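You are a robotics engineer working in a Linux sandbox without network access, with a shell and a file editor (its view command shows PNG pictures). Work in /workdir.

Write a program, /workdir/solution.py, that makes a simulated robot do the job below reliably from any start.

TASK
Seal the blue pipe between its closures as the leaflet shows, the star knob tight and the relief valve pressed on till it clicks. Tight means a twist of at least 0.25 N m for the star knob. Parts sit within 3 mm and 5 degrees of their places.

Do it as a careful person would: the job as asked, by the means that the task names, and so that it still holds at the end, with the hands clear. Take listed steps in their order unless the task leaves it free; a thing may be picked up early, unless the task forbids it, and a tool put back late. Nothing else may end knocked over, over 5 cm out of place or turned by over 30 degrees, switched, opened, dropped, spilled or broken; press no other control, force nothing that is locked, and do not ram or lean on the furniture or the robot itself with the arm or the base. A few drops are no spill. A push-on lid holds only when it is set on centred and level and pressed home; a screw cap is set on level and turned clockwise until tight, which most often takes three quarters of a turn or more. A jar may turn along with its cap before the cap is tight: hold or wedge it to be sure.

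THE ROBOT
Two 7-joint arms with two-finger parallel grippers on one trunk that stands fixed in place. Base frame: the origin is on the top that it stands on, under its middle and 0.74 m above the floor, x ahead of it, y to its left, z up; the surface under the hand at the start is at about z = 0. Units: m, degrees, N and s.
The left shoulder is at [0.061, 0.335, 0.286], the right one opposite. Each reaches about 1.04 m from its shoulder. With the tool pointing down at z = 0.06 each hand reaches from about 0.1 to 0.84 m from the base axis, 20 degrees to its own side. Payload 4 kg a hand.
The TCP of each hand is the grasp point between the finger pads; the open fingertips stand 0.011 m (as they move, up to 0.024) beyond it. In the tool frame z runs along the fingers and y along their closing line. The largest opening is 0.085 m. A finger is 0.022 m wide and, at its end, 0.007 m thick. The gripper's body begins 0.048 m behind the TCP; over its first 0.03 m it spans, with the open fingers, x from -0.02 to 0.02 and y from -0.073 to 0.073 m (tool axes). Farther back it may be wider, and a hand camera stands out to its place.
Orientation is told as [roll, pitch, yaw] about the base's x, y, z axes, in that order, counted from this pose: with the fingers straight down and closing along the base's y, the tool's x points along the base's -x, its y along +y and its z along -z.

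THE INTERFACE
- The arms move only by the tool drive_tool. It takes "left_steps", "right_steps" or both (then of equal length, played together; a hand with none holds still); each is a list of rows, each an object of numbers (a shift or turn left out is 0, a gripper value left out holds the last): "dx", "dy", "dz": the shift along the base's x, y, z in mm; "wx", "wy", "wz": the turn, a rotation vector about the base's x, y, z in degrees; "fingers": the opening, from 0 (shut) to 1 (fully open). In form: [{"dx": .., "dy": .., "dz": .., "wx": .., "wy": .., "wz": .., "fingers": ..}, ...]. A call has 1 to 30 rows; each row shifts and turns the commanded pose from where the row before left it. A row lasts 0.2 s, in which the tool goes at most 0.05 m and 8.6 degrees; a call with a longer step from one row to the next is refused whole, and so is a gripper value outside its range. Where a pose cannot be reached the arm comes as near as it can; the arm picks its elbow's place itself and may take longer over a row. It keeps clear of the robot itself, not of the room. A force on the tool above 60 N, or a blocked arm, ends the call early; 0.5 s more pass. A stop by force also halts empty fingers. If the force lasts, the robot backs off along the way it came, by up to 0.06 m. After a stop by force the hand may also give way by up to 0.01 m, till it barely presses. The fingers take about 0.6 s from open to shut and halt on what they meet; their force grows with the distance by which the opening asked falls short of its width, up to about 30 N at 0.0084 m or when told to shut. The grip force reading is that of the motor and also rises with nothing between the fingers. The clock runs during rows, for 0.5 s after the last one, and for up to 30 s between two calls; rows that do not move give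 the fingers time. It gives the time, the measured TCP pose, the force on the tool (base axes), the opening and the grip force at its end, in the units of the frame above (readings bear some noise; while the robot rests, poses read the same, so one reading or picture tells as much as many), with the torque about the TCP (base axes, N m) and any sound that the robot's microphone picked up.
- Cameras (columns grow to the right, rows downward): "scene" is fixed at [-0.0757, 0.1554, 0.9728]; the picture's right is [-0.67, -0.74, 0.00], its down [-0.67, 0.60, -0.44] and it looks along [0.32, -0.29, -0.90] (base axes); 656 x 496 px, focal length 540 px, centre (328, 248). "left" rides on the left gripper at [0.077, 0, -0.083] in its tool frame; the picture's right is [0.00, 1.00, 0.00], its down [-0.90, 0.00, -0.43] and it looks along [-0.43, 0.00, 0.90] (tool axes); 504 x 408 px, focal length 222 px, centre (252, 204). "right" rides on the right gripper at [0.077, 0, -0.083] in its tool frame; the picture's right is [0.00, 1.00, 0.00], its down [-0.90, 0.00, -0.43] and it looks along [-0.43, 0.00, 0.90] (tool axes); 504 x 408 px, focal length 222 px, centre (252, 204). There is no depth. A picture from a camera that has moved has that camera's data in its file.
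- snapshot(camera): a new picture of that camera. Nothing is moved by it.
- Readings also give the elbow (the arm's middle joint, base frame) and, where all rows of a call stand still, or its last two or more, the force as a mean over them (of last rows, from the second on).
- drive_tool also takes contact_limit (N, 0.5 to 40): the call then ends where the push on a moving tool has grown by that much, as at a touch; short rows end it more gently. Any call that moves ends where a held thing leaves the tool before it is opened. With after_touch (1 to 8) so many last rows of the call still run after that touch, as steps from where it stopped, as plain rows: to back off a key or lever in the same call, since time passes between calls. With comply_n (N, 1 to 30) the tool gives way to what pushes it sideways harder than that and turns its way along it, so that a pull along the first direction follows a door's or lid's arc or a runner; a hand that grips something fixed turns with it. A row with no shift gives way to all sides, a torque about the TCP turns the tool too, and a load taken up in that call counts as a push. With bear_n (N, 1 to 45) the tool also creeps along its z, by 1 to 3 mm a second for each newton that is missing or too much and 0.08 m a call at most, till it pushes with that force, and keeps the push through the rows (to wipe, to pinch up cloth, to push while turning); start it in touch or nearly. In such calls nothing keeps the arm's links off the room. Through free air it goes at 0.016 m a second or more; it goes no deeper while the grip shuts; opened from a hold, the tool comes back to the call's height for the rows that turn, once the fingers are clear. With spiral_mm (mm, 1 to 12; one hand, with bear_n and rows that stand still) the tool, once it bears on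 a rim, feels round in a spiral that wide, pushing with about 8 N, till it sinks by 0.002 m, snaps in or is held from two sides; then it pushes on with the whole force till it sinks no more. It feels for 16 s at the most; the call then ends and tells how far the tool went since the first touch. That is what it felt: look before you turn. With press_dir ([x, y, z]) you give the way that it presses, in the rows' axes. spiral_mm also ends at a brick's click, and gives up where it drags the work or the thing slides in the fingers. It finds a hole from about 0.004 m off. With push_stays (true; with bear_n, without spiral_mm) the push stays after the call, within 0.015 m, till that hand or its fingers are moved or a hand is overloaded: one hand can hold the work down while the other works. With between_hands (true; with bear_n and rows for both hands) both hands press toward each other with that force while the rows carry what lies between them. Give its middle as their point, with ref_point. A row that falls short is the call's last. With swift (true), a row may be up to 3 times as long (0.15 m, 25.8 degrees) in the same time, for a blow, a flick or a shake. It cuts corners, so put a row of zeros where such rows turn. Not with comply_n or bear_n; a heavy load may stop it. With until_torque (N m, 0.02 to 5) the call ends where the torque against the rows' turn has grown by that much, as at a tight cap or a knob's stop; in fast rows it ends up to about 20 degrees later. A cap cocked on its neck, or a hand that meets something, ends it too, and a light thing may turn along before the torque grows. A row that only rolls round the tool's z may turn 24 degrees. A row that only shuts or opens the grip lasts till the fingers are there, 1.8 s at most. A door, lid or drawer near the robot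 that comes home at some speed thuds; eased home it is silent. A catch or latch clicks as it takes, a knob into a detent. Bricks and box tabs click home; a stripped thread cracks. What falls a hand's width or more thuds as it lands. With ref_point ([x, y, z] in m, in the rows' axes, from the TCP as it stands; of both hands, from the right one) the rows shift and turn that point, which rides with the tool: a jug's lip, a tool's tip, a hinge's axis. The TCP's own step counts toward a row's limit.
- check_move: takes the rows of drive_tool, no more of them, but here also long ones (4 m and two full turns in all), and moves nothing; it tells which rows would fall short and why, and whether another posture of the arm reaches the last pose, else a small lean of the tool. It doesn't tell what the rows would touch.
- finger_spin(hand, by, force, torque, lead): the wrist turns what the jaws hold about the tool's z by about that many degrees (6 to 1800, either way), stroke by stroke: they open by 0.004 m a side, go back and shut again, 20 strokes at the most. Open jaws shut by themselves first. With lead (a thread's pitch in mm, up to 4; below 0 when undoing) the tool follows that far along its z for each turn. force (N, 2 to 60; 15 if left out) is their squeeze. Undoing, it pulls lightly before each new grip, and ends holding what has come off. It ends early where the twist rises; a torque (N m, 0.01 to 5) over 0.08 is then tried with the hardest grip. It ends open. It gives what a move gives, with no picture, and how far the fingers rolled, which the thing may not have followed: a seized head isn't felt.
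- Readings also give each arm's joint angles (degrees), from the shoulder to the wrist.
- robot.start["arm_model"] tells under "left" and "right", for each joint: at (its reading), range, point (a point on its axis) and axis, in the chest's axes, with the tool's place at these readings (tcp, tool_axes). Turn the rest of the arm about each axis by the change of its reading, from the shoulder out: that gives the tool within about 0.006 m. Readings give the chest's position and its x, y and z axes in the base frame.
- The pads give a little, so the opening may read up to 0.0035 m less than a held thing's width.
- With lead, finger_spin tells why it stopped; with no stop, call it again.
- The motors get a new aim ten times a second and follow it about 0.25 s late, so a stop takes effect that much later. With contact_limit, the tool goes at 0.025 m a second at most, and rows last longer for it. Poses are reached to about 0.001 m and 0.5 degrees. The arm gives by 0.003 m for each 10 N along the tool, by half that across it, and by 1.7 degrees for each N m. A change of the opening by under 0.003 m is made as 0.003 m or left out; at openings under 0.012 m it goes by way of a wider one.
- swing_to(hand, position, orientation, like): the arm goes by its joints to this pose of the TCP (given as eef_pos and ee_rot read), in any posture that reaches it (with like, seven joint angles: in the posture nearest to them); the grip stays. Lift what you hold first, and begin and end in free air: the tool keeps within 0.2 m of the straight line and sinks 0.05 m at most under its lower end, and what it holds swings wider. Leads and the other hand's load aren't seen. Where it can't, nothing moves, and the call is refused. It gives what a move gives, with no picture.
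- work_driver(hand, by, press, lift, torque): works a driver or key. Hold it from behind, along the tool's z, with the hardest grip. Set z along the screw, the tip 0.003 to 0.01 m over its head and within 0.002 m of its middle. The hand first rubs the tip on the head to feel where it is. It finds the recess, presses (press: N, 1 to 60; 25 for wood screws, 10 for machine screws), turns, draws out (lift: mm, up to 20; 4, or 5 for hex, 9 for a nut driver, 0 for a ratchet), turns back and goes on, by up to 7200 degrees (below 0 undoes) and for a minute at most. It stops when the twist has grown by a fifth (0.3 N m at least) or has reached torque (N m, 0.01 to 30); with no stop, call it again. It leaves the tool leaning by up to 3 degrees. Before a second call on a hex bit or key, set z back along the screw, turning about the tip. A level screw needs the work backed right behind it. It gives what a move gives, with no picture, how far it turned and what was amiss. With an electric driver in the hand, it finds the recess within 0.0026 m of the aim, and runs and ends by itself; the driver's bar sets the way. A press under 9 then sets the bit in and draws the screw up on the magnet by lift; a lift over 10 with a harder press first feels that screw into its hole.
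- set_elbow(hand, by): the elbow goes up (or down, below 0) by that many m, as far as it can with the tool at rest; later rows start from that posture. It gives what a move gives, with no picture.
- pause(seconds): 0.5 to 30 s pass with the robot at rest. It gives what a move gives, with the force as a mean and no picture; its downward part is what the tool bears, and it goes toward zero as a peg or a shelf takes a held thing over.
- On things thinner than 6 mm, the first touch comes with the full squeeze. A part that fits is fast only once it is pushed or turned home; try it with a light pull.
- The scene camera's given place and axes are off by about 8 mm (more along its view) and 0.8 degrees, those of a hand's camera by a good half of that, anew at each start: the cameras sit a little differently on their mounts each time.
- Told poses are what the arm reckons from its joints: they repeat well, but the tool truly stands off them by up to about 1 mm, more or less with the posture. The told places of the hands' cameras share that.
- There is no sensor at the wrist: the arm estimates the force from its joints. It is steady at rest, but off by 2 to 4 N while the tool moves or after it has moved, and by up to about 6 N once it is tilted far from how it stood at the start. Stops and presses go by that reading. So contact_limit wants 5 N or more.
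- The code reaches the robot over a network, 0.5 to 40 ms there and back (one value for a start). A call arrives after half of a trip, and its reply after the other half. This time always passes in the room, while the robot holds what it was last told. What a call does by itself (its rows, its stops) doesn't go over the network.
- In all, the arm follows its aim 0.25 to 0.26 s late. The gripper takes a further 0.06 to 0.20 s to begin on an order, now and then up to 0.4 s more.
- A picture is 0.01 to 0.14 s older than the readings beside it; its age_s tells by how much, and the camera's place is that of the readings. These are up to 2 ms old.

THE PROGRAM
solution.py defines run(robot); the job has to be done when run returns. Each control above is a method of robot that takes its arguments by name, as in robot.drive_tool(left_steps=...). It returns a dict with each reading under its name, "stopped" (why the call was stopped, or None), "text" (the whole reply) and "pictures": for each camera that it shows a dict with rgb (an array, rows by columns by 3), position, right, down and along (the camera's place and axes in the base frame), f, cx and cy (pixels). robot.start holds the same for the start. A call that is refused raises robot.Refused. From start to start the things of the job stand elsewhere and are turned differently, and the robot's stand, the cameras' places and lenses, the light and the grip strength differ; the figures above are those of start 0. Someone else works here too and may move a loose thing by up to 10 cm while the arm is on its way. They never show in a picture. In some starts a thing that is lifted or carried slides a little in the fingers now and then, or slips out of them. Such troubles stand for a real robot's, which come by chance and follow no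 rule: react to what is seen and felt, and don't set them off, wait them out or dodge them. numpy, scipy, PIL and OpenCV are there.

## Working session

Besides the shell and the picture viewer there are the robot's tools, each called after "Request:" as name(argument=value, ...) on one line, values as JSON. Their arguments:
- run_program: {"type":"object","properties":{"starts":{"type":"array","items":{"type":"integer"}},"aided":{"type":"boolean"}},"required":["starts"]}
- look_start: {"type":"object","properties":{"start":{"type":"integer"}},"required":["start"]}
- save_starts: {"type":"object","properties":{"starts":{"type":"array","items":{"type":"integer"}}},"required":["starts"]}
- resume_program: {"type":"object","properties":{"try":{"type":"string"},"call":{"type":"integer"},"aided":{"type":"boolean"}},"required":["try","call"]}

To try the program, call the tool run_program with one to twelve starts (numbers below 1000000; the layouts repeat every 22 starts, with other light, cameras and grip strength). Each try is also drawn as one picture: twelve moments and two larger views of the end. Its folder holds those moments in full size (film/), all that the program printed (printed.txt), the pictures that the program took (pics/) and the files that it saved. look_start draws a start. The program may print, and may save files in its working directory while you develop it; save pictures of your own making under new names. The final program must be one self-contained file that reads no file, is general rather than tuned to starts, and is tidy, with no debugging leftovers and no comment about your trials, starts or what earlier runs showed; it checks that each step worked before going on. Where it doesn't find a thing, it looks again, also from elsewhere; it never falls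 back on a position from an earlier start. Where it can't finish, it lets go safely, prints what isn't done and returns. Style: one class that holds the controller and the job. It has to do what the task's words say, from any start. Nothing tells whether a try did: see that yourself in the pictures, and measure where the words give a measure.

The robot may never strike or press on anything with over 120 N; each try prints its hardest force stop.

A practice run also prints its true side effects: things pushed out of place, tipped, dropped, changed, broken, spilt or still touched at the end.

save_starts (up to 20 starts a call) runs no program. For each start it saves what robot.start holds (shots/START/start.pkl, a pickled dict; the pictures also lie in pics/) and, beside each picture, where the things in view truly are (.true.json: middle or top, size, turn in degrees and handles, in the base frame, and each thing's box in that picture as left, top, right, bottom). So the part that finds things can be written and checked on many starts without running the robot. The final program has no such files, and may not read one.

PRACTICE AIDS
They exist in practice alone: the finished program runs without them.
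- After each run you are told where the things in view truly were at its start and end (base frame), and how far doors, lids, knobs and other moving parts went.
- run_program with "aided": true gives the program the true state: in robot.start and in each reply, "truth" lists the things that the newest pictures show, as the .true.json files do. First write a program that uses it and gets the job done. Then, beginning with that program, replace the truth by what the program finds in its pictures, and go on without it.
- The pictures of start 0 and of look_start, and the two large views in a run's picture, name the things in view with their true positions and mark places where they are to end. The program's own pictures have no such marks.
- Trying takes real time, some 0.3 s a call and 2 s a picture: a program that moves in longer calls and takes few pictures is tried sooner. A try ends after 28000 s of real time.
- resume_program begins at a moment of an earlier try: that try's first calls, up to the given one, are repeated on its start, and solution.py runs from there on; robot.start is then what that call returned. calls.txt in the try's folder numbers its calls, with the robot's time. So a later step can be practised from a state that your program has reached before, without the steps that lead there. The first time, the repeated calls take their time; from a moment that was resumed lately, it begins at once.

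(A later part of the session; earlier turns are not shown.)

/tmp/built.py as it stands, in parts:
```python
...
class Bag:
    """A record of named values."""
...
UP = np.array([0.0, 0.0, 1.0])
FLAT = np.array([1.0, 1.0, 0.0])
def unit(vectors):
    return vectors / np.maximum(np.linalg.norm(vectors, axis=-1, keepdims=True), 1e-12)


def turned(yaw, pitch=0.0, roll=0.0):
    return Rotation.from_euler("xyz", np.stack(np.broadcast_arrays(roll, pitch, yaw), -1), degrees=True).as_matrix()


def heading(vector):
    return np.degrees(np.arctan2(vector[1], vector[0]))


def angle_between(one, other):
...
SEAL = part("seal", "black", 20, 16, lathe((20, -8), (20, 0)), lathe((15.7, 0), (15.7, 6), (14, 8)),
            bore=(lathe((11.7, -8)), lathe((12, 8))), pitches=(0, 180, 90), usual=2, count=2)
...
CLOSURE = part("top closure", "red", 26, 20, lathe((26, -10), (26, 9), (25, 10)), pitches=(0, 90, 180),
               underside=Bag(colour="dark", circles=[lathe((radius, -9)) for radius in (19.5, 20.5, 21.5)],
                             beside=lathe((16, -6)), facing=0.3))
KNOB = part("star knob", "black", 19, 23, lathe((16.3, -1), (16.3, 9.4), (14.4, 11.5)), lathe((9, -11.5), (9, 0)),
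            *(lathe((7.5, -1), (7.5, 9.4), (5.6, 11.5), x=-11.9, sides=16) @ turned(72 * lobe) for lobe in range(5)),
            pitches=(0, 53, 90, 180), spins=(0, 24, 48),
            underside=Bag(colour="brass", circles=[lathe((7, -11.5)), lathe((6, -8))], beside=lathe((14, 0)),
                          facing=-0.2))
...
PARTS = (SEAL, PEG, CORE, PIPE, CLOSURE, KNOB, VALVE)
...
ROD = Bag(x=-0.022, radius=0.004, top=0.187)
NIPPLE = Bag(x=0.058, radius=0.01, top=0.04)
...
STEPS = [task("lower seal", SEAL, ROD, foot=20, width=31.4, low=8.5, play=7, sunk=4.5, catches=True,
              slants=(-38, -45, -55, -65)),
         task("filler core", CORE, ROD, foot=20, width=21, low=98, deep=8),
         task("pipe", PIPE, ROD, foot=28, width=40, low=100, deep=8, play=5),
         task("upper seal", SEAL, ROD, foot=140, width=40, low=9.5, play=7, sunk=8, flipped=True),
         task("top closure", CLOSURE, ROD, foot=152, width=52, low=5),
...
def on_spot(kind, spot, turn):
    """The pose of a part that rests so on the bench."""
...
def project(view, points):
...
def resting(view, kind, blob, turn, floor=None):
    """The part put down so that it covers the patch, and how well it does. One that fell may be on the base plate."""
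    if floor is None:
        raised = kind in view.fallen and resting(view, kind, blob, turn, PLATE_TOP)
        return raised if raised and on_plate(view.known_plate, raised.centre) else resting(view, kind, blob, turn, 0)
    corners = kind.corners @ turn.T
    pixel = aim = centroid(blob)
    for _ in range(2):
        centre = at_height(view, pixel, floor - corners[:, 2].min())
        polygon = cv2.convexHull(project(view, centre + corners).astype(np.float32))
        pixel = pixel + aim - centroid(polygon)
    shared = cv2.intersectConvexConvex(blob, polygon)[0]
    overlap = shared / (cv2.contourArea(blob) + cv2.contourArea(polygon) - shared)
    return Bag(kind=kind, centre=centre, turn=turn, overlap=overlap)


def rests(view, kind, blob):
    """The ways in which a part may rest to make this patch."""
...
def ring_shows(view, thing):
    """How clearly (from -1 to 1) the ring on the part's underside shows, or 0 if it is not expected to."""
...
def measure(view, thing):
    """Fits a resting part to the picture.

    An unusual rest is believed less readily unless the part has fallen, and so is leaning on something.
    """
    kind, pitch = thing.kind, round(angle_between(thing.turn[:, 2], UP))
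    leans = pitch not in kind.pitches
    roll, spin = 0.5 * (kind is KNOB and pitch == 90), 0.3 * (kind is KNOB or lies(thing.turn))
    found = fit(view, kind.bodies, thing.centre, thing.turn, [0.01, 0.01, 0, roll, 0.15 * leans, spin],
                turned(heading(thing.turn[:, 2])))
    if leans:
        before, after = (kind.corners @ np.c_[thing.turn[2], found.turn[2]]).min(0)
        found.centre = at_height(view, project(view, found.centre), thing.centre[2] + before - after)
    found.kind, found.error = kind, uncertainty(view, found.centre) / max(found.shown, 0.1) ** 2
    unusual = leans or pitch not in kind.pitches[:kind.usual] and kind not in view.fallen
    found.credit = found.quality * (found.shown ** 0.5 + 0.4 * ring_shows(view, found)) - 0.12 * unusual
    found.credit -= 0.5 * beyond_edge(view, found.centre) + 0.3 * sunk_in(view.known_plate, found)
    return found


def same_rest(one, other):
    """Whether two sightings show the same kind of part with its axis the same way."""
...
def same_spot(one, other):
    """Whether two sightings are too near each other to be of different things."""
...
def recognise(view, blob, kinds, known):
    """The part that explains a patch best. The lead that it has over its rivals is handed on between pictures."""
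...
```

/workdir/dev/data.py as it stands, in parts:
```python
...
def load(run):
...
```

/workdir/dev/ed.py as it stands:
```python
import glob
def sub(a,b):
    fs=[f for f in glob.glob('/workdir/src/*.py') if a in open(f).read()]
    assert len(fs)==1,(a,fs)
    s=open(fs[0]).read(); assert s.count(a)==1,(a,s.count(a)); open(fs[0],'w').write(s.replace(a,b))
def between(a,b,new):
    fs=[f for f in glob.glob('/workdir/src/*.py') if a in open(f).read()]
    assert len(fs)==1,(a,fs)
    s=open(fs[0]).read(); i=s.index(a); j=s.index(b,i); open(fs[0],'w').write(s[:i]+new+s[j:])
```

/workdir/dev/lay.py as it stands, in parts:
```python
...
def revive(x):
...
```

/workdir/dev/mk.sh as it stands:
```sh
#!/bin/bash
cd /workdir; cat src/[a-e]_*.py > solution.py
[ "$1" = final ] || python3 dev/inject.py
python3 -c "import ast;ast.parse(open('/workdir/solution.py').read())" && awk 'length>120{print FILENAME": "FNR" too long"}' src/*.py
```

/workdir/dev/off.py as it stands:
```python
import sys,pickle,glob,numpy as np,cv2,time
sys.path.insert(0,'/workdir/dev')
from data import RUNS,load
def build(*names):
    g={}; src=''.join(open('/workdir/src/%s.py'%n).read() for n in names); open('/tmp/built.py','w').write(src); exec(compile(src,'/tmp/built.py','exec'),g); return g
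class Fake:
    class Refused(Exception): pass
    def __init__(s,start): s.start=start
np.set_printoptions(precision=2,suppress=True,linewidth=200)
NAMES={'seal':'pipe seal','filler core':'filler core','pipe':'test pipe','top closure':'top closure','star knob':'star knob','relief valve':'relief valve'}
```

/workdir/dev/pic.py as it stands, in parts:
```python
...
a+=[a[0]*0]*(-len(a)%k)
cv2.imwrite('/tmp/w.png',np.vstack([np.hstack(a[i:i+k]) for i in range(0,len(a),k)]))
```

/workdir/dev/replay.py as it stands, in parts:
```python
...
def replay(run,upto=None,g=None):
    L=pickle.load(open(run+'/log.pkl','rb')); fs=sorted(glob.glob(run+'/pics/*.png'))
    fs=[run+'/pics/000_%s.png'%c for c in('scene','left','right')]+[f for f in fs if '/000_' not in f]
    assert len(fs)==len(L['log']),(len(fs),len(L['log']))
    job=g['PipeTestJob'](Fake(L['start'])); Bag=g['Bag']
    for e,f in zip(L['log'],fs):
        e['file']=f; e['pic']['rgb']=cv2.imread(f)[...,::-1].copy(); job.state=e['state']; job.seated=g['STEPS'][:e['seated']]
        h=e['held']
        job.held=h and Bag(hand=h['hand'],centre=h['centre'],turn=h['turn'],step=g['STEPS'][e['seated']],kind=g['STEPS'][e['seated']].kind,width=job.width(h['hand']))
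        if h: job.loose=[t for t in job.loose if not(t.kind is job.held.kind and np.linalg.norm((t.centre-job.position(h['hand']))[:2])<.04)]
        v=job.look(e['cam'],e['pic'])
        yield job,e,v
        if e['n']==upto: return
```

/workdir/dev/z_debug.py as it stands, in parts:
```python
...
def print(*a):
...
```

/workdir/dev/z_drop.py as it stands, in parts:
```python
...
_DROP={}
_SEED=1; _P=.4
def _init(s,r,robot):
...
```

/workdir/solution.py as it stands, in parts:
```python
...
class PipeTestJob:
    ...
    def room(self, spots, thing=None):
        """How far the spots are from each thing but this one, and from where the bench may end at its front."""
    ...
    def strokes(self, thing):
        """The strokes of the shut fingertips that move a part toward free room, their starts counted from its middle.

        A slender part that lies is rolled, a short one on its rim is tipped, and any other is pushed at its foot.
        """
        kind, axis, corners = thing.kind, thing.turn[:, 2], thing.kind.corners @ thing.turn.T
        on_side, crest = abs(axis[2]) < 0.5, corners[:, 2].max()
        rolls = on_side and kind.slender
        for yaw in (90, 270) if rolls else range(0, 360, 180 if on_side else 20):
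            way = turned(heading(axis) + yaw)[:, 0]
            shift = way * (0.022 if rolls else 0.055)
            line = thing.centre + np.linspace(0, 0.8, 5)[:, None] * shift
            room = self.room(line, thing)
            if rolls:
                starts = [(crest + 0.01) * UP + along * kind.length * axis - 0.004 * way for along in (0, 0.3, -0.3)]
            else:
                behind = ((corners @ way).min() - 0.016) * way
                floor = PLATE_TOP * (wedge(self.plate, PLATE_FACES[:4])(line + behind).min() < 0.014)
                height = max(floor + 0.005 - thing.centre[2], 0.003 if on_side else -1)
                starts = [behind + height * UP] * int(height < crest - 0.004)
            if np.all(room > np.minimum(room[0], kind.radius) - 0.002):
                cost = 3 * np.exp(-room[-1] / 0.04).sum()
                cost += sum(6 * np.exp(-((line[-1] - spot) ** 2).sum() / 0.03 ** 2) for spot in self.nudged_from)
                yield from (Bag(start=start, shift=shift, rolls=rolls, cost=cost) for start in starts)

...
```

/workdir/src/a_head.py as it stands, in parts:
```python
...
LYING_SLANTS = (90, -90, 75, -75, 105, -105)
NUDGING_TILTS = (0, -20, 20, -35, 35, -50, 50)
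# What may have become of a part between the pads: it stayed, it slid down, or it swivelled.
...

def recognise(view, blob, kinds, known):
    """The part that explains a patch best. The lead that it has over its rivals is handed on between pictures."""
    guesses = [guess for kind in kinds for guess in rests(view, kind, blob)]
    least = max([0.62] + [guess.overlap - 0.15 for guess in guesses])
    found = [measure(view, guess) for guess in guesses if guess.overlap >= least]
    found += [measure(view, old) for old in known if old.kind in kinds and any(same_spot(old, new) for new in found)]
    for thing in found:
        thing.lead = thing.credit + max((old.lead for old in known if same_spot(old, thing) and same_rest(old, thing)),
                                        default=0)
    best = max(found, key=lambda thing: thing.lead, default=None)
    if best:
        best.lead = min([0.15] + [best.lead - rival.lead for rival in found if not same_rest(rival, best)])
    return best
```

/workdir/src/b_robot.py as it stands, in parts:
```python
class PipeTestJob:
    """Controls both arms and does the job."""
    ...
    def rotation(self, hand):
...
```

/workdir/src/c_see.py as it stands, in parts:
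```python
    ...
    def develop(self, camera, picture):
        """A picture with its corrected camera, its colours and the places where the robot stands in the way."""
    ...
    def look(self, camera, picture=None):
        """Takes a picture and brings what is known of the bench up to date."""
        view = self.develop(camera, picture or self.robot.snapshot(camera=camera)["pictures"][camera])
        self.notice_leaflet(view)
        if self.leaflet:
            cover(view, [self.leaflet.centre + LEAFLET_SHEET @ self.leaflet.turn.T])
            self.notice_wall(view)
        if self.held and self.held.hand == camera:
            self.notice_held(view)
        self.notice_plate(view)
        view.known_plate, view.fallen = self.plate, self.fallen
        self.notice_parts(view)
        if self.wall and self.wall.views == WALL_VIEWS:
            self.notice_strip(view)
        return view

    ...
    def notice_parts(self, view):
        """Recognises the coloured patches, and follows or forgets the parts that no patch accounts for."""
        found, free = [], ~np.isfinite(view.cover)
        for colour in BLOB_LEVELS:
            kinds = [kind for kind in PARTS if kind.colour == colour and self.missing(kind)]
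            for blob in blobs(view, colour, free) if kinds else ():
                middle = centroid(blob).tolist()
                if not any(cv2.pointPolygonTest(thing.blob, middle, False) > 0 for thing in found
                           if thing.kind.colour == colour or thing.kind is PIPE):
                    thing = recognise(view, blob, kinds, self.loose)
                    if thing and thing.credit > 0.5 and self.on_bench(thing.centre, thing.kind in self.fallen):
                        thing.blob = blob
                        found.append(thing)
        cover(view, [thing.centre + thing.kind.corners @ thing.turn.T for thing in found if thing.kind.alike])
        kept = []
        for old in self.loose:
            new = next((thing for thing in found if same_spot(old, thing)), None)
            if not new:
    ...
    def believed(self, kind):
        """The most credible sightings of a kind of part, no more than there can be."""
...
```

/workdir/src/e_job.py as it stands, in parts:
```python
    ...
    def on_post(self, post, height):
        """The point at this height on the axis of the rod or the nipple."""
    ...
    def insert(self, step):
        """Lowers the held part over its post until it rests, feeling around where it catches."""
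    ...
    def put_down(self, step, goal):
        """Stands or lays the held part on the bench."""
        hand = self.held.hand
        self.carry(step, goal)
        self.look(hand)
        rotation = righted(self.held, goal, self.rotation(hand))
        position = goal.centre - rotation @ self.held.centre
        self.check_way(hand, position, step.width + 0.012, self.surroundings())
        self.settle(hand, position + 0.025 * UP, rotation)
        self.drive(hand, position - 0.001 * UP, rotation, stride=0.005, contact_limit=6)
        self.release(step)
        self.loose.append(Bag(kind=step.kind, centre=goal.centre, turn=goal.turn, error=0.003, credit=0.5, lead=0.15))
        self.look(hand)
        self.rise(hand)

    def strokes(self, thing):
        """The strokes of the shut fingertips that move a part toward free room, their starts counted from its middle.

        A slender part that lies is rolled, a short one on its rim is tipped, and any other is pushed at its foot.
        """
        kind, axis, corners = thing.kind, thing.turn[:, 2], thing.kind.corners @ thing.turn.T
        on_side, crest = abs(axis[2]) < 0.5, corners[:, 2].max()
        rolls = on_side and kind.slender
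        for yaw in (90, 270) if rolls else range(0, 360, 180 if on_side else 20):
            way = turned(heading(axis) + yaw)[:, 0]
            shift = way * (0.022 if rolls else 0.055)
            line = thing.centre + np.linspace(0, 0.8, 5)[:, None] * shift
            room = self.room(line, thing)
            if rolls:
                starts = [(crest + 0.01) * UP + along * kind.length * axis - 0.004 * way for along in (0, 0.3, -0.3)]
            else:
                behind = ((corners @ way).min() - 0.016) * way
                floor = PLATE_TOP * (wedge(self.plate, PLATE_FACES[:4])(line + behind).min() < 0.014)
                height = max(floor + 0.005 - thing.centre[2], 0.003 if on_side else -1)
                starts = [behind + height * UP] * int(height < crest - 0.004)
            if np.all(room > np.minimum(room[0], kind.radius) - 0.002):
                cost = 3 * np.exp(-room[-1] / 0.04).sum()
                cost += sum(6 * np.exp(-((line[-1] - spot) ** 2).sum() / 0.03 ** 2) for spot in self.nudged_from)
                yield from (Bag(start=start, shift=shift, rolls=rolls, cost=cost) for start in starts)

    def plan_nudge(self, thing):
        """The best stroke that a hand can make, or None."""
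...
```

```bash
cd /workdir; cat > dev/v16.py <<'EOF'
from off import *
from replay import replay
g=build('a_head','b_robot','c_see','d_move','e_job'); globals().update({k:v for k,v in g.items() if k[0]!='_'})
run='../runs/043_start17'
L=pickle.load(open(run+'/log.pkl','rb')); fs=[0,0,0]+[f for f in sorted(glob.glob(run+'/pics/*.png')) if '/000_' not in f]
job=PipeTestJob(Fake(L['start'])); T=[]
for e,f in zip(L['log'],fs):
    if e['n'] in (79,81,83,84,85,86,88,89,94,99,105,106):
        e['pic']['rgb']=cv2.imread(f)[...,::-1].copy(); job.state=e['state']; m=job.mounts[e['cam']]; m.pictures=[0]*9; m.origin,m.axes=e['mount']
        v=job.develop(e['cam'],e['pic']); v.fallen=[CLOSURE]; v.known_plate=None
        c=np.array([.0945,.1905,.024]); out=[]
        best=None
        for yaw in range(0,360,30):
            t=on_spot(CLOSURE,c*FLAT,turned(yaw,145)); r=measure(v,t)
            if not best or r.quality>best.quality: best=r
        print(e['n'],round(best.quality,2),round(ring_shows(v,best),2),round(unit(best.centre-v.origin)@best.turn[:,2],2),round(np.linalg.norm(best.centre-v.origin),2))
        u=project(v,c).round().astype(int); im=cv2.getRectSubPix(e['pic']['rgb'],(90,90),tuple(map(float,u)))[...,::-1]
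        im=cv2.resize(np.clip(im*1.6,0,255).astype(np.uint8),(378,378),interpolation=cv2.INTER_CUBIC); cv2.putText(im,str(e['n']),(5,25),0,.8,(0,255,0),2)
        for p in project(v,best.centre+CLOSURE.underside.circles[1][::4]@best.turn.T): cv2.circle(im,tuple(((p-u+45)*4.2).astype(int)),1,(0,255,0))
        T.append(im)
cv2.imwrite('/tmp/w.png',np.vstack([np.hstack(T[i:i+4]) for i in (0,4,8)]))
EOF
cd dev; python3 v16.py
```

```text
79 0.79 -1.0 0.96 0.46
81 0.82 0.81 0.98 0.34
83 0.91 -1.0 0.76 0.4
84 0.9 -1.0 0.74 0.37
85 0.88 -0.58 0.73 0.27
86 0.83 0.71 0.69 0.19
88 0.87 -0.03 0.89 0.4
89 0.9 1.0 0.99 0.33
94 0.91 -1.0 0.68 0.4
99 0.86 -0.95 0.54 0.4
105 0.76 0 0.21 0.4
106 0.92 1.0 0.99 0.33
```

View /tmp/w.png

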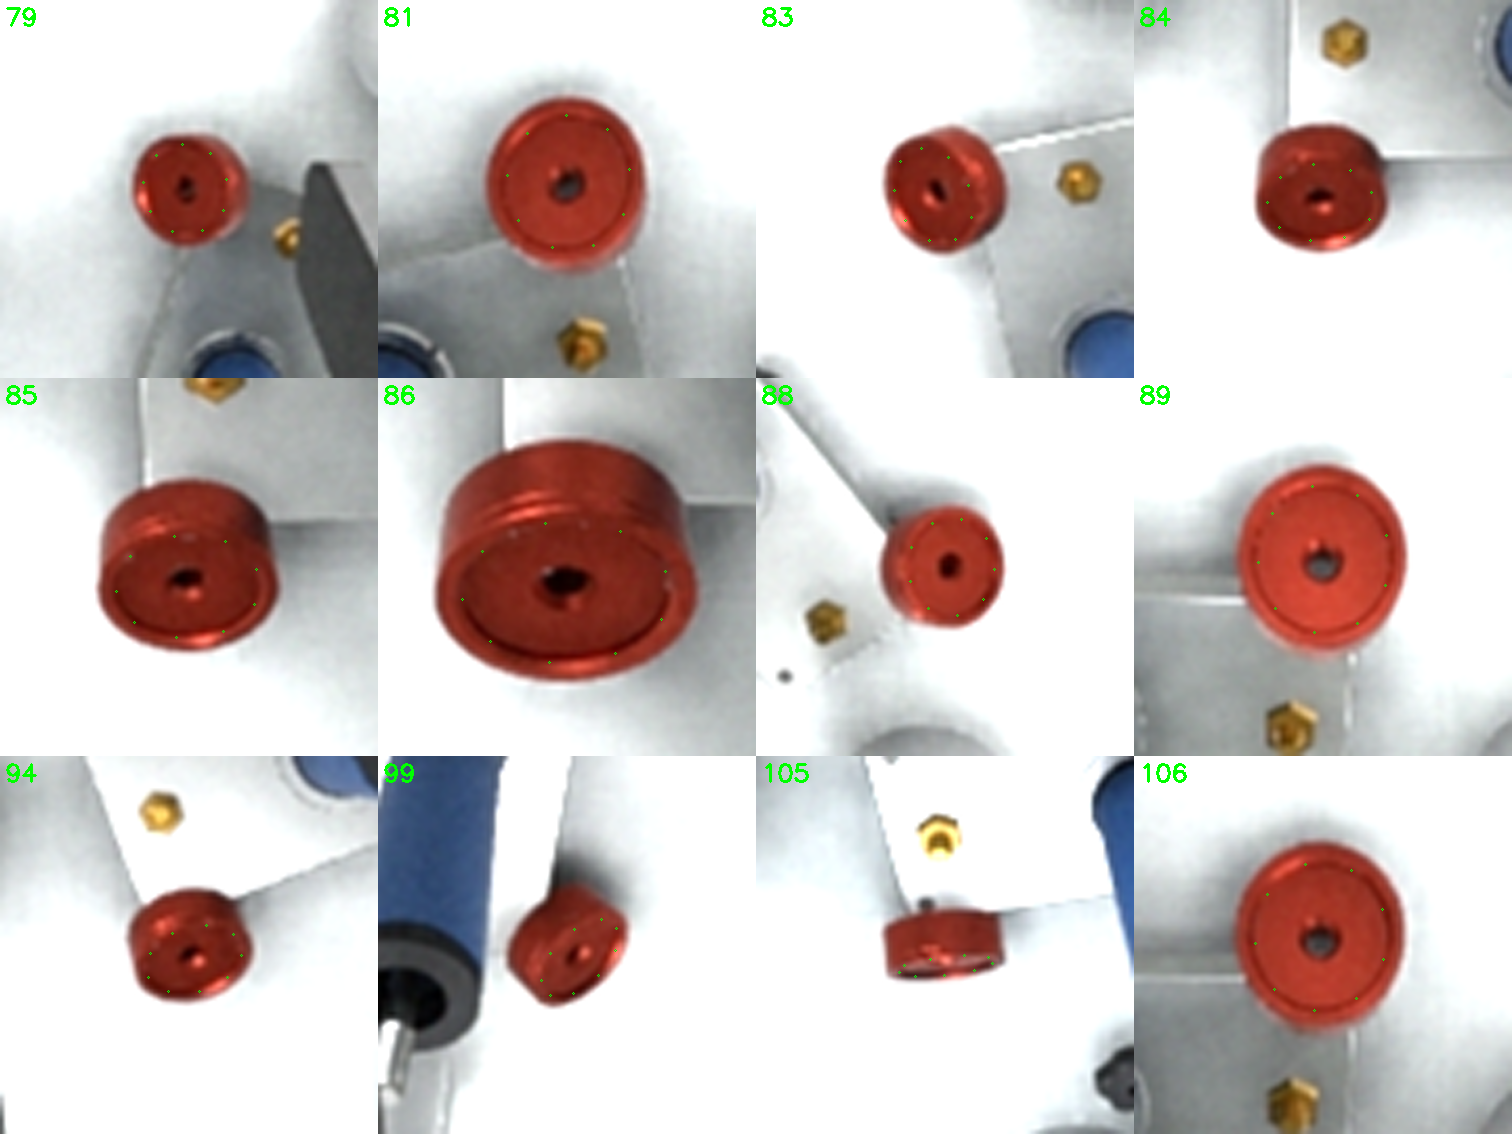

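```bash
cd /workdir; cat > dev/v17.py <<'EOF'
from off import *
import os
g=build('a_head','b_robot','c_see','d_move','e_job'); globals().update({k:v for k,v in g.items() if k[0]!='_'})
R=[]
for run in sorted(glob.glob('../runs/0[2-4]*'))[int(sys.argv[1])::2]:
    try:
        L=pickle.load(open(run+'/log.pkl','rb')); fs=[0,0,0]+[f for f in sorted(glob.glob(run+'/pics/*.png')) if '/000_' not in f]
        assert len(fs)==len(L['log'])
    except Exception: continue
    job=PipeTestJob(Fake(L['start'])); n={0:0,1:0}
    for e,f in list(zip(L['log'],fs))[3:]:
        if e['cam']=='scene' or 'mount' not in e: continue
        X=[(k,x) for k in (CLOSURE,KNOB) for x in e['truth'] or [] if x['name']==NAMES[k.name] and x['centre'][2]<.014 and x.get('tilt',0) in(0,180)]
        X=[(k,x) for k,x in X if x.get('tilt',0) or np.linalg.norm(np.array(x['centre'])-e['pic']['position'])<.3 or e['n']%4==0]
        if not X: continue
        e['pic']['rgb']=cv2.imread(f)[...,::-1].copy(); job.state=e['state']; m=job.mounts[e['cam']]; m.pictures=[0]*9; m.origin,m.axes=e['mount']
        v=job.develop(e['cam'],e['pic']); v.fallen=[CLOSURE,KNOB]; v.known_plate=None
        for k,x in X:
            r=max((measure(v,on_spot(k,np.array(x['centre'])*FLAT,turned(0,180)@turned(s))) for s in k.spins),key=lambda r:r.quality)
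            if r.quality*r.shown**.5>.3: R.append((k.name,x.get('tilt',0),ring_shows(v,r),np.linalg.norm(r.centre-v.origin),r.quality,r.shown,run,e['n']))
pickle.dump(R,open('/tmp/ring%s.pkl'%sys.argv[1],'wb'))
EOF
cd dev; (timeout 560 python3 v17.py 0 > /tmp/w0.txt 2>&1 &) ; timeout 560 python3 v17.py 1; sleep 20; cat /tmp/w0.txt; python3 - <<'EOF'
import pickle,numpy as np
R=sum((pickle.load(open('/tmp/ring%d.pkl'%k,'rb')) for k in(0,1)),[])
for name in('top closure','star knob'):
  for tilt in(0,180):
    for lo,hi in((0,.22),(.22,.32),(.32,.45),(.45,2)):
        a=np.array([r[2] for r in R if r[0]==name and r[1]==tilt and lo<r[3]<hi])
        if len(a): print(name,tilt,lo,hi,len(a),np.percentile(a,[0,5,25,50,75,95,100]).round(2),(a>0).sum(),(a>.5).sum())
print([r for r in R if r[1]==0 and r[2]>0][:20])
EOF
```

```text
top closure 0 0 0.22 273 [-1.   -1.   -1.   -1.   -0.93  0.    0.18] 2 0
top closure 0 0.22 0.32 202 [-1. -1. -1. -1. -1.  0.  0.] 0 0
top closure 0 0.32 0.45 188 [-1. -1. -1. -1. -1.  0.  0.] 0 0
top closure 0 0.45 2 179 [-1.   -1.   -1.   -1.   -1.   -0.89  0.  ] 0 0
top closure 180 0 0.22 11 [1. 1. 1. 1. 1. 1. 1.] 11 11
top closure 180 0.22 0.32 20 [-0.83 -0.39  0.75  1.    1.    1.    1.  ] 15 15
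top closure 180 0.32 0.45 26 [-0.25  0.08  1.    1.    1.    1.    1.  ] 24 24
top closure 180 0.45 2 5 [-0.08  0.05  0.54  0.6   1.    1.    1.  ] 4 4
star knob 0 0 0.22 205 [-1. -1. -1. -1. -1. -1. -1.] 0 0
star knob 0 0.22 0.32 380 [-1. -1. -1. -1. -1. -1. -1.] 0 0
star knob 0 0.32 0.45 278 [-1.   -1.   -1.   -1.   -1.   -1.   -0.98] 0 0
star knob 0 0.45 2 163 [-1. -1. -1. -1. -1. -1. -1.] 0 0
star knob 180 0 0.22 12 [1. 1. 1. 1. 1. 1. 1.] 12 12
star knob 180 0.22 0.32 7 [1. 1. 1. 1. 1. 1. 1.] 7 7
star knob 180 0.32 0.45 17 [-1. -1.  1.  1.  1.  1.  1.] 14 14
star knob 180 0.45 2 13 [-1. -1.  1.  1.  1.  1.  1.] 11 10
[('top closure', 0, np.float32(0.17554593), np.float64(0.07862649943343052), np.float64(0.9188122718873676), 0.7, '../runs/036_start47', 31), ('top closure', 0, np.float32(0.0013384819), np.float64(0.08139953695168471), np.float64(0.9214282228382985), 0.7, '../runs/040_start1', 42)]
```

```bash
cd /workdir; python3 - <<'EOF'
import sys; sys.path.insert(0,'/workdir/dev')
from ed import *
sub('''    An unusual rest is believed less readily unless the part has fallen, and so is leaning on something.
''','''    An unusual rest is believed less readily unless the part has fallen, and so is leaning on something.
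    A ring that has once shown clearly keeps counting, as it is faint from afar.
''')
sub('''    found.credit = found.quality * (found.shown ** 0.5 + 0.4 * ring_shows(view, found)) - 0.12 * unusual
''','''    found.ring = thing.ring if thing.ring > 0.5 else ring_shows(view, found)
    found.credit = found.quality * (found.shown ** 0.5 + 0.4 * found.ring) - 0.12 * unusual
''')
sub('''    return Bag(kind=kind, centre=centre, turn=turn, overlap=overlap)''','''    return Bag(kind=kind, centre=centre, turn=turn, overlap=overlap, ring=0)''')
sub('''        self.loose.append(Bag(kind=step.kind, centre=goal.centre, turn=goal.turn, error=0.003, credit=0.5, lead=0.15))''',
'''        self.loose.append(Bag(**vars(goal), error=0.003, credit=0.5, lead=0.15, ring=0))''')
EOF
cat > dev/v18.py <<'EOF'
from off import *
from replay import replay
g=build('a_head','b_robot','c_see','d_move','e_job'); globals().update({k:v for k,v in g.items() if k[0]!='_'})
first=True
for job,e,v in replay('../runs/043_start17',None,g):
    if e['n']==77: job.fallen.append(CLOSURE)
    if e['n']>77: print(e['n'],e['cam'],[((1000*t.centre).round(),round(angle_between(t.turn[:,2],UP)),round(t.credit,2),round(float(t.ring),2),t.view is v) for t in job.loose if t.kind is CLOSURE])
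EOF
cd dev; python3 v18.py
```

```text
78 right [(array([ 94., 191.,  23.]), 142, np.float64(1.17), 1.0, True)]
79 right [(array([ 94., 191.,  23.]), 142, np.float64(1.17), 1.0, True)]
80 scene [(array([ 94., 191.,  23.]), 142, np.float64(1.17), 1.0, False)]
81 right [(array([ 96., 190.,  19.]), 156, np.float64(0.94), 0.82, True)]
82 scene [(array([ 96., 190.,  19.]), 156, np.float64(0.94), 0.82, True)]
83 right [(array([ 95., 189.,  24.]), 37, np.float64(0.79), 0.0, True)]
84 right [(array([ 94., 190.,  24.]), 37, np.float64(0.78), 0.0, True)]
85 right [(array([ 94., 190.,  24.]), 37, np.float64(0.76), 0.0, True)]
86 right [(array([ 95., 191.,  23.]), 144, np.float64(0.95), 0.73, True)]
87 scene [(array([ 95., 191.,  23.]), 144, np.float64(0.95), 0.73, True)]
88 right [(array([ 95., 191.,  23.]), 142, np.float64(0.99), 0.73, True)]
89 right [(array([ 95., 191.,  19.]), 155, np.float64(1.14), 1.0, True)]
90 right [(array([ 95., 191.,  22.]), 146, np.float64(1.18), 1.0, True)]
91 right [(array([ 95., 192.,  22.]), 145, np.float64(1.19), 1.0, True)]
92 right [(array([ 95., 192.,  22.]), 145, np.float64(1.19), 1.0, False)]
93 scene [(array([ 95., 192.,  22.]), 145, np.float64(1.19), 1.0, True)]
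94 right [(array([ 94., 191.,  23.]), 143, np.float64(1.16), 1.0, True)]
95 right [(array([ 95., 191.,  23.]), 143, np.float64(1.14), 1.0, True)]
96 right [(array([ 95., 191.,  23.]), 143, np.float64(1.1), 1.0, True)]
97 right [(array([ 95., 191.,  23.]), 143, np.float64(1.03), 1.0, True)]
98 scene [(array([ 95., 191.,  23.]), 143, np.float64(1.03), 1.0, True)]
99 right [(array([ 95., 191.,  23.]), 143, np.float64(1.03), 1.0, True)]
100 right [(array([ 95., 191.,  22.]), 146, np.float64(0.94), 1.0, True)]
101 scene [(array([ 95., 191.,  22.]), 146, np.float64(0.94), 1.0, True)]
102 right [(array([ 94., 190.,  21.]), 150, np.float64(1.17), 1.0, True)]
103 right [(array([ 94., 192.,  23.]), 143, np.float64(1.16), 1.0, True)]
104 scene [(array([ 94., 192.,  23.]), 143, np.float64(1.16), 1.0, True)]
105 left [(array([ 94., 192.,  23.]), 143, np.float64(1.16), 1.0, True)]
106 right [(array([ 96., 190.,  19.]), 156, np.float64(1.15), 1.0, True)]
107 scene [(array([ 96., 190.,  19.]), 156, np.float64(1.15), 1.0, True)]
108 right [(array([ 96., 190.,  19.]), 156, np.float64(1.15), 1.0, True)]
109 right [(array([ 96., 190.,  20.]), 153, np.float64(1.05), 1.0, True)]
110 scene [(array([ 96., 190.,  20.]), 153, np.float64(1.05), 1.0, True)]
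111 scene [(array([ 96., 190.,  20.]), 153, np.float64(1.05), 1.0, True)]
```

```bash
cd /workdir; python3 - <<'EOF'
import sys; sys.path.insert(0,'/workdir/dev')
from ed import *
sub('''    found.ring = thing.ring if thing.ring > 0.5 else ring_shows(view, found)
''','''    ringed = any(old.ring > 0.5 and same_spot(old, found) and same_rest(old, found) for old in view.known_parts)
    found.ring = 1 if ringed else ring_shows(view, found)
''')
sub(''', overlap=overlap, ring=0)''',''', overlap=overlap)''')
sub('''        view.known_plate, view.fallen = self.plate, self.fallen
''','''        view.known_plate, view.known_parts, view.fallen = self.plate, self.loose, self.fallen
''')
sub('''def recognise(view, blob, kinds, known):''','''def recognise(view, blob, kinds):''')
sub('''    guesses = [guess for kind in kinds for guess in rests(view, kind, blob)]
''','''    guesses, known = [guess for kind in kinds for guess in rests(view, kind, blob)], view.known_parts
''')
sub('''recognise(view, blob, kinds, self.loose)''','''recognise(view, blob, kinds)''')
EOF
cd dev; python3 v18.py | cut -c1-100 | head -14; cd ..; grep "Setback\|STEP\|PLAN\|TRUTH" runs/043_start13/debug.txt | cut -c1-220 | tail -42
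```

```text
78 right [(array([ 94., 191.,  23.]), 142, np.float64(1.17), 1.0, True)]
79 right [(array([ 94., 191.,  23.]), 142, np.float64(1.17), 1.0, True)]
80 scene [(array([ 94., 191.,  23.]), 142, np.float64(1.17), 1.0, False)]
81 right [(array([ 96., 190.,  19.]), 156, np.float64(0.99), 1.0, True)]
82 scene [(array([ 96., 190.,  19.]), 156, np.float64(0.99), 1.0, True)]
83 right [(array([ 95., 190.,  23.]), 143, np.float64(1.14), 1.0, True)]
84 right [(array([ 95., 191.,  23.]), 143, np.float64(1.14), 1.0, True)]
85 right [(array([ 94., 191.,  23.]), 144, np.float64(1.12), 1.0, True)]
86 right [(array([ 95., 191.,  23.]), 144, np.float64(1.04), 1.0, True)]
87 scene [(array([ 95., 191.,  23.]), 144, np.float64(1.04), 1.0, True)]
88 right [(array([ 95., 191.,  23.]), 144, np.float64(1.1), 1.0, True)]
89 right [(array([ 95., 191.,  19.]), 155, np.float64(1.14), 1.0, True)]
90 right [(array([ 95., 191.,  22.]), 146, np.float64(1.18), 1.0, True)]
91 right [(array([ 95., 192.,  22.]), 145, np.float64(1.19), 1.0, True)]
  PLAN top closure [140.7 306.1  10. ] none None
  PLAN top closure [165.1 352.7  10. ] none None
Setback: no hand can take the top closure to its place
STEP top closure 564.0
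  PLAN top closure [147.5 305.   10. ] none None
  PLAN top closure [167.2 352.6  10. ] none None
  PLAN top closure [141.  307.1  10. ] none None
Setback: no hand can take the top closure to its place
STEP top closure 703.3
  PLAN top closure [163.6 352.9  10. ] none None
  PLAN top closure [137.7 308.9  10. ] none None
Setback: it found no way there; nothing moved
STEP top closure 777.2
  PLAN top closure [137.8 309.8  10. ] none None
  PLAN top closure [166.3 352.8  10. ] none None
  PLAN top closure [148.6 304.   10. ] none None
Setback: no hand can take the top closure to its place
STEP top closure 888.7
  PLAN top closure [172.1 349.8  10. ] none None
  PLAN top closure [141.1 309.7  10. ] none None
  PLAN top closure [158.4 358.1  10. ] left cost 6.01 pick 3.94 drop 0.50 tilt 45 slant 45 [-91.5  55.8 -30.1 138.1  11.5  33.6 -38.3]
Setback: it found no way there; nothing moved
STEP top closure 972.1
  PLAN top closure [158.5 357.4  10. ] left cost 5.85 pick 3.47 drop 0.88 tilt 55 slant 55 [-92.2  62.3 -27.2 130.3   7.2  44.3 149. ]
Setback: it found no way there; nothing moved
STEP top closure 987.6
  PLAN top closure [157.6 357.6  10. ] left cost 6.03 pick 3.57 drop 0.23 tilt 65 slant 65 [-92.4  69.3 -24.7 122.5   4.7  54.6 153.6]
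Setback: it found no way there; nothing moved
STEP top closure 1018.6
  PLAN top closure [158.7 355.9  10. ] none None
  PLAN top closure [135.8 311.6  10. ] none None
  PLAN top closure [151.1 358.4  10. ] left cost 5.05 pick 3.10 drop 0.59 tilt 45 slant 45 [-24.9  53.4  31.5 134.2 -35.5  53.   31.6]
STEP star knob 1145.3
  TRUTH leaning [('star knob', [0.292, 0.275, 0.018], 90)]
  TRUTH seen [(array([291., 274.,  20.]), 138, np.float64(0.68))]
Setback: the star knob is not to be seen
STEP star knob 1194.0
  PLAN star knob [290.5 272.9  19. ] none None
Setback: the star knob is not where it was
STEP star knob 1226.4
  PLAN star knob [292.1 274.9  19. ] none None
  PLAN star knob [130.5 133.4  11.5] right cost 1.23 pick 0.23 drop 0.58 tilt 0 slant 0 [ 81.2  42.4  -0.  101.5   0.   36.1 -37.7]
```

```bash
cd /workdir; cat > dev/v19.py <<'EOF'
from off import *
from replay import replay
g=build('a_head','b_robot','c_see','d_move','e_job'); globals().update({k:v for k,v in g.items() if k[0]!='_'})
def plain(x):
    if isinstance(x,Bag):
        if x in PARTS: return ('KIND',PARTS.index(x))
        return ('BAG',{k:plain(v) for k,v in vars(x).items() if k not in('view','blob','pictures')})
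    if isinstance(x,list): return [plain(v) for v in x]
    if isinstance(x,dict): return {k:plain(v) for k,v in x.items()}
    return x
out={}
for d,kind in(('../runs/043_start4',KNOB),('../runs/043_start16',SEAL)):
    for job,e,v in replay(d,None,g):
        if not job.fallen: job.fallen+=[SEAL,KNOB]
    out[d]=dict(run=d,seated=e['seated'],kind=PARTS.index(kind),state={k:v for k,v in job.state.items() if k!='pictures'},**{k:plain(getattr(job,k)) for k in('plate','leaflet','wall','loose','mounts')})
pickle.dump(out,open('stuck.pkl','wb'))
EOF
cat > dev/v20.py <<'EOF'
from lay import *
import lay
for d,s in pickle.load(open('stuck.pkl','rb')).items():
    L=pickle.load(open(s['run']+'/log.pkl','rb')); job=PipeTestJob(Fake(L['start'])); job.state=s['state']
    for k in('plate','leaflet','wall','loose','mounts'): setattr(job,k,revive(s[k]))
    job.landmarks=np.vstack([job.feet, *(t.centre * FLAT for t in job.loose if t.error < 0.005)]); job.seated=STEPS[:s['seated']]; job.failures=4
    t=job.believed(PARTS[s['kind']])[0]; print(d,t.centre,t.turn[:,2],job.on_post(ROD,0),job.on_post(NIPPLE,0))
    S=list(job.strokes(t)); print([(round(heading(x.shift)),round(x.cost,1),round(1000*(t.centre+x.start)[2])) for x in S])
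    t0=time.time(); p=job.plan_nudge(t); print(p and (p.hand,round(p.cost,1),round(heading(p.stroke.shift)),round(angle_between(p.rotation[:,2],-UP))),time.time()-t0)
EOF
cd dev; python3 v19.py; python3 v20.py
```

```text
../runs/043_start4 [ 0.09 -0.04  0.02] [-0.92  0.39 -0.02] [ 0.15 -0.04 -0.  ] [ 0.13 -0.12 -0.  ]
[]
None 0.0008859634399414062
../runs/043_start16 [ 0.13 -0.04  0.02] [ 0.45 -0.75 -0.48] [ 0.2  -0.07  0.  ] [ 0.27 -0.02  0.  ]
[(121, np.float64(3.0), 25)]
None 0.4220094680786133
```

```bash
cd /workdir; cp -r src /tmp/src_043; python3 - <<'EOF'
import sys; sys.path.insert(0,'/workdir/dev')
from ed import *
sub('''range(0, 360, 180 if on_side else 20):''','''range(0, 360, 180 if on_side and self.failures < 2 else 15):''')
sub('''NUDGING_TILTS = (0, -20, 20, -35, 35, -50, 50)''','''NUDGING_TILTS = (0, -20, 20, -35, 35, -50, 50, -65, 65)''')
EOF
cd dev; python3 v20.py
```

```text
../runs/043_start4 [ 0.09 -0.04  0.02] [-0.92  0.39 -0.02] [ 0.15 -0.04 -0.  ] [ 0.13 -0.12 -0.  ]
[(-143, np.float64(5.1), 25), (-128, np.float64(5.3), 25), (-113, np.float64(5.8), 25), (-98, np.float64(6.8), 25), (82, np.float64(6.5), 25), (97, np.float64(5.8), 25)]
None 2.7202701568603516
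../runs/043_start16 [ 0.13 -0.04  0.02] [ 0.45 -0.75 -0.48] [ 0.2  -0.07  0.  ] [ 0.27 -0.02  0.  ]
[(31, np.float64(7.1), 25), (46, np.float64(5.5), 25), (61, np.float64(4.4), 25), (76, np.float64(3.6), 25), (91, np.float64(3.2), 25), (106, np.float64(3.0), 25), (121, np.float64(3.0), 25), (136, np.float64(3.1), 25), (151, np.float64(3.3), 25), (166, np.float64(3.5), 25), (-179, np.float64(3.7), 25), (-164, np.float64(3.9), 25), (-149, np.float64(3.8), 25)]
('left', np.float64(8.3), -149, 50) 6.198733329772949
```

```bash
cd /workdir; python3 - <<'EOF'
import sys; sys.path.insert(0,'/workdir/dev')
from ed import *
sub('''range(0, 360, 180 if on_side and self.failures < 2 else 15):''','''range(0, 360, 20):''')
sub('''        A slender part that lies is rolled, a short one on its rim is tipped, and any other is pushed at its foot.
''','''        A slender part that lies is rolled, and any other is pushed at its foot, one on its rim rather so that it tips.
''')
sub('''                cost = 3 * np.exp(-room[-1] / 0.04).sum()
''','''                cost = 3 * np.exp(-room[-1] / 0.04).sum() + 10 * on_side * abs(np.cross(axis, way)[2])
''')
EOF
cd dev; python3 v20.py; cd ..; dev/mk.sh; cat dev/z_drop.py | sed 's/_SEED=1; _P=.4/_SEED=7; _P=.4/' >> solution.py
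```

```text
../runs/043_start4 [ 0.09 -0.04  0.02] [-0.92  0.39 -0.02] [ 0.15 -0.04 -0.  ] [ 0.13 -0.12 -0.  ]
[(-143, np.float64(13.8), 25), (-123, np.float64(15.2), 25), (-103, np.float64(16.2), 25), (77, np.float64(16.7), 25), (97, np.float64(14.5), 25)]
None 2.2685799598693848
../runs/043_start16 [ 0.13 -0.04  0.02] [ 0.45 -0.75 -0.48] [ 0.2  -0.07  0.  ] [ 0.27 -0.02  0.  ]
[(41, np.float64(14.6), 25), (61, np.float64(12.0), 25), (81, np.float64(9.1), 25), (101, np.float64(6.0), 25), (121, np.float64(3.0), 25), (141, np.float64(6.1), 25), (161, np.float64(9.0), 25), (-179, np.float64(11.3), 25), (-159, np.float64(12.5), 25)]
('left', np.float64(16.5), -159, 50) 4.591966867446899
```

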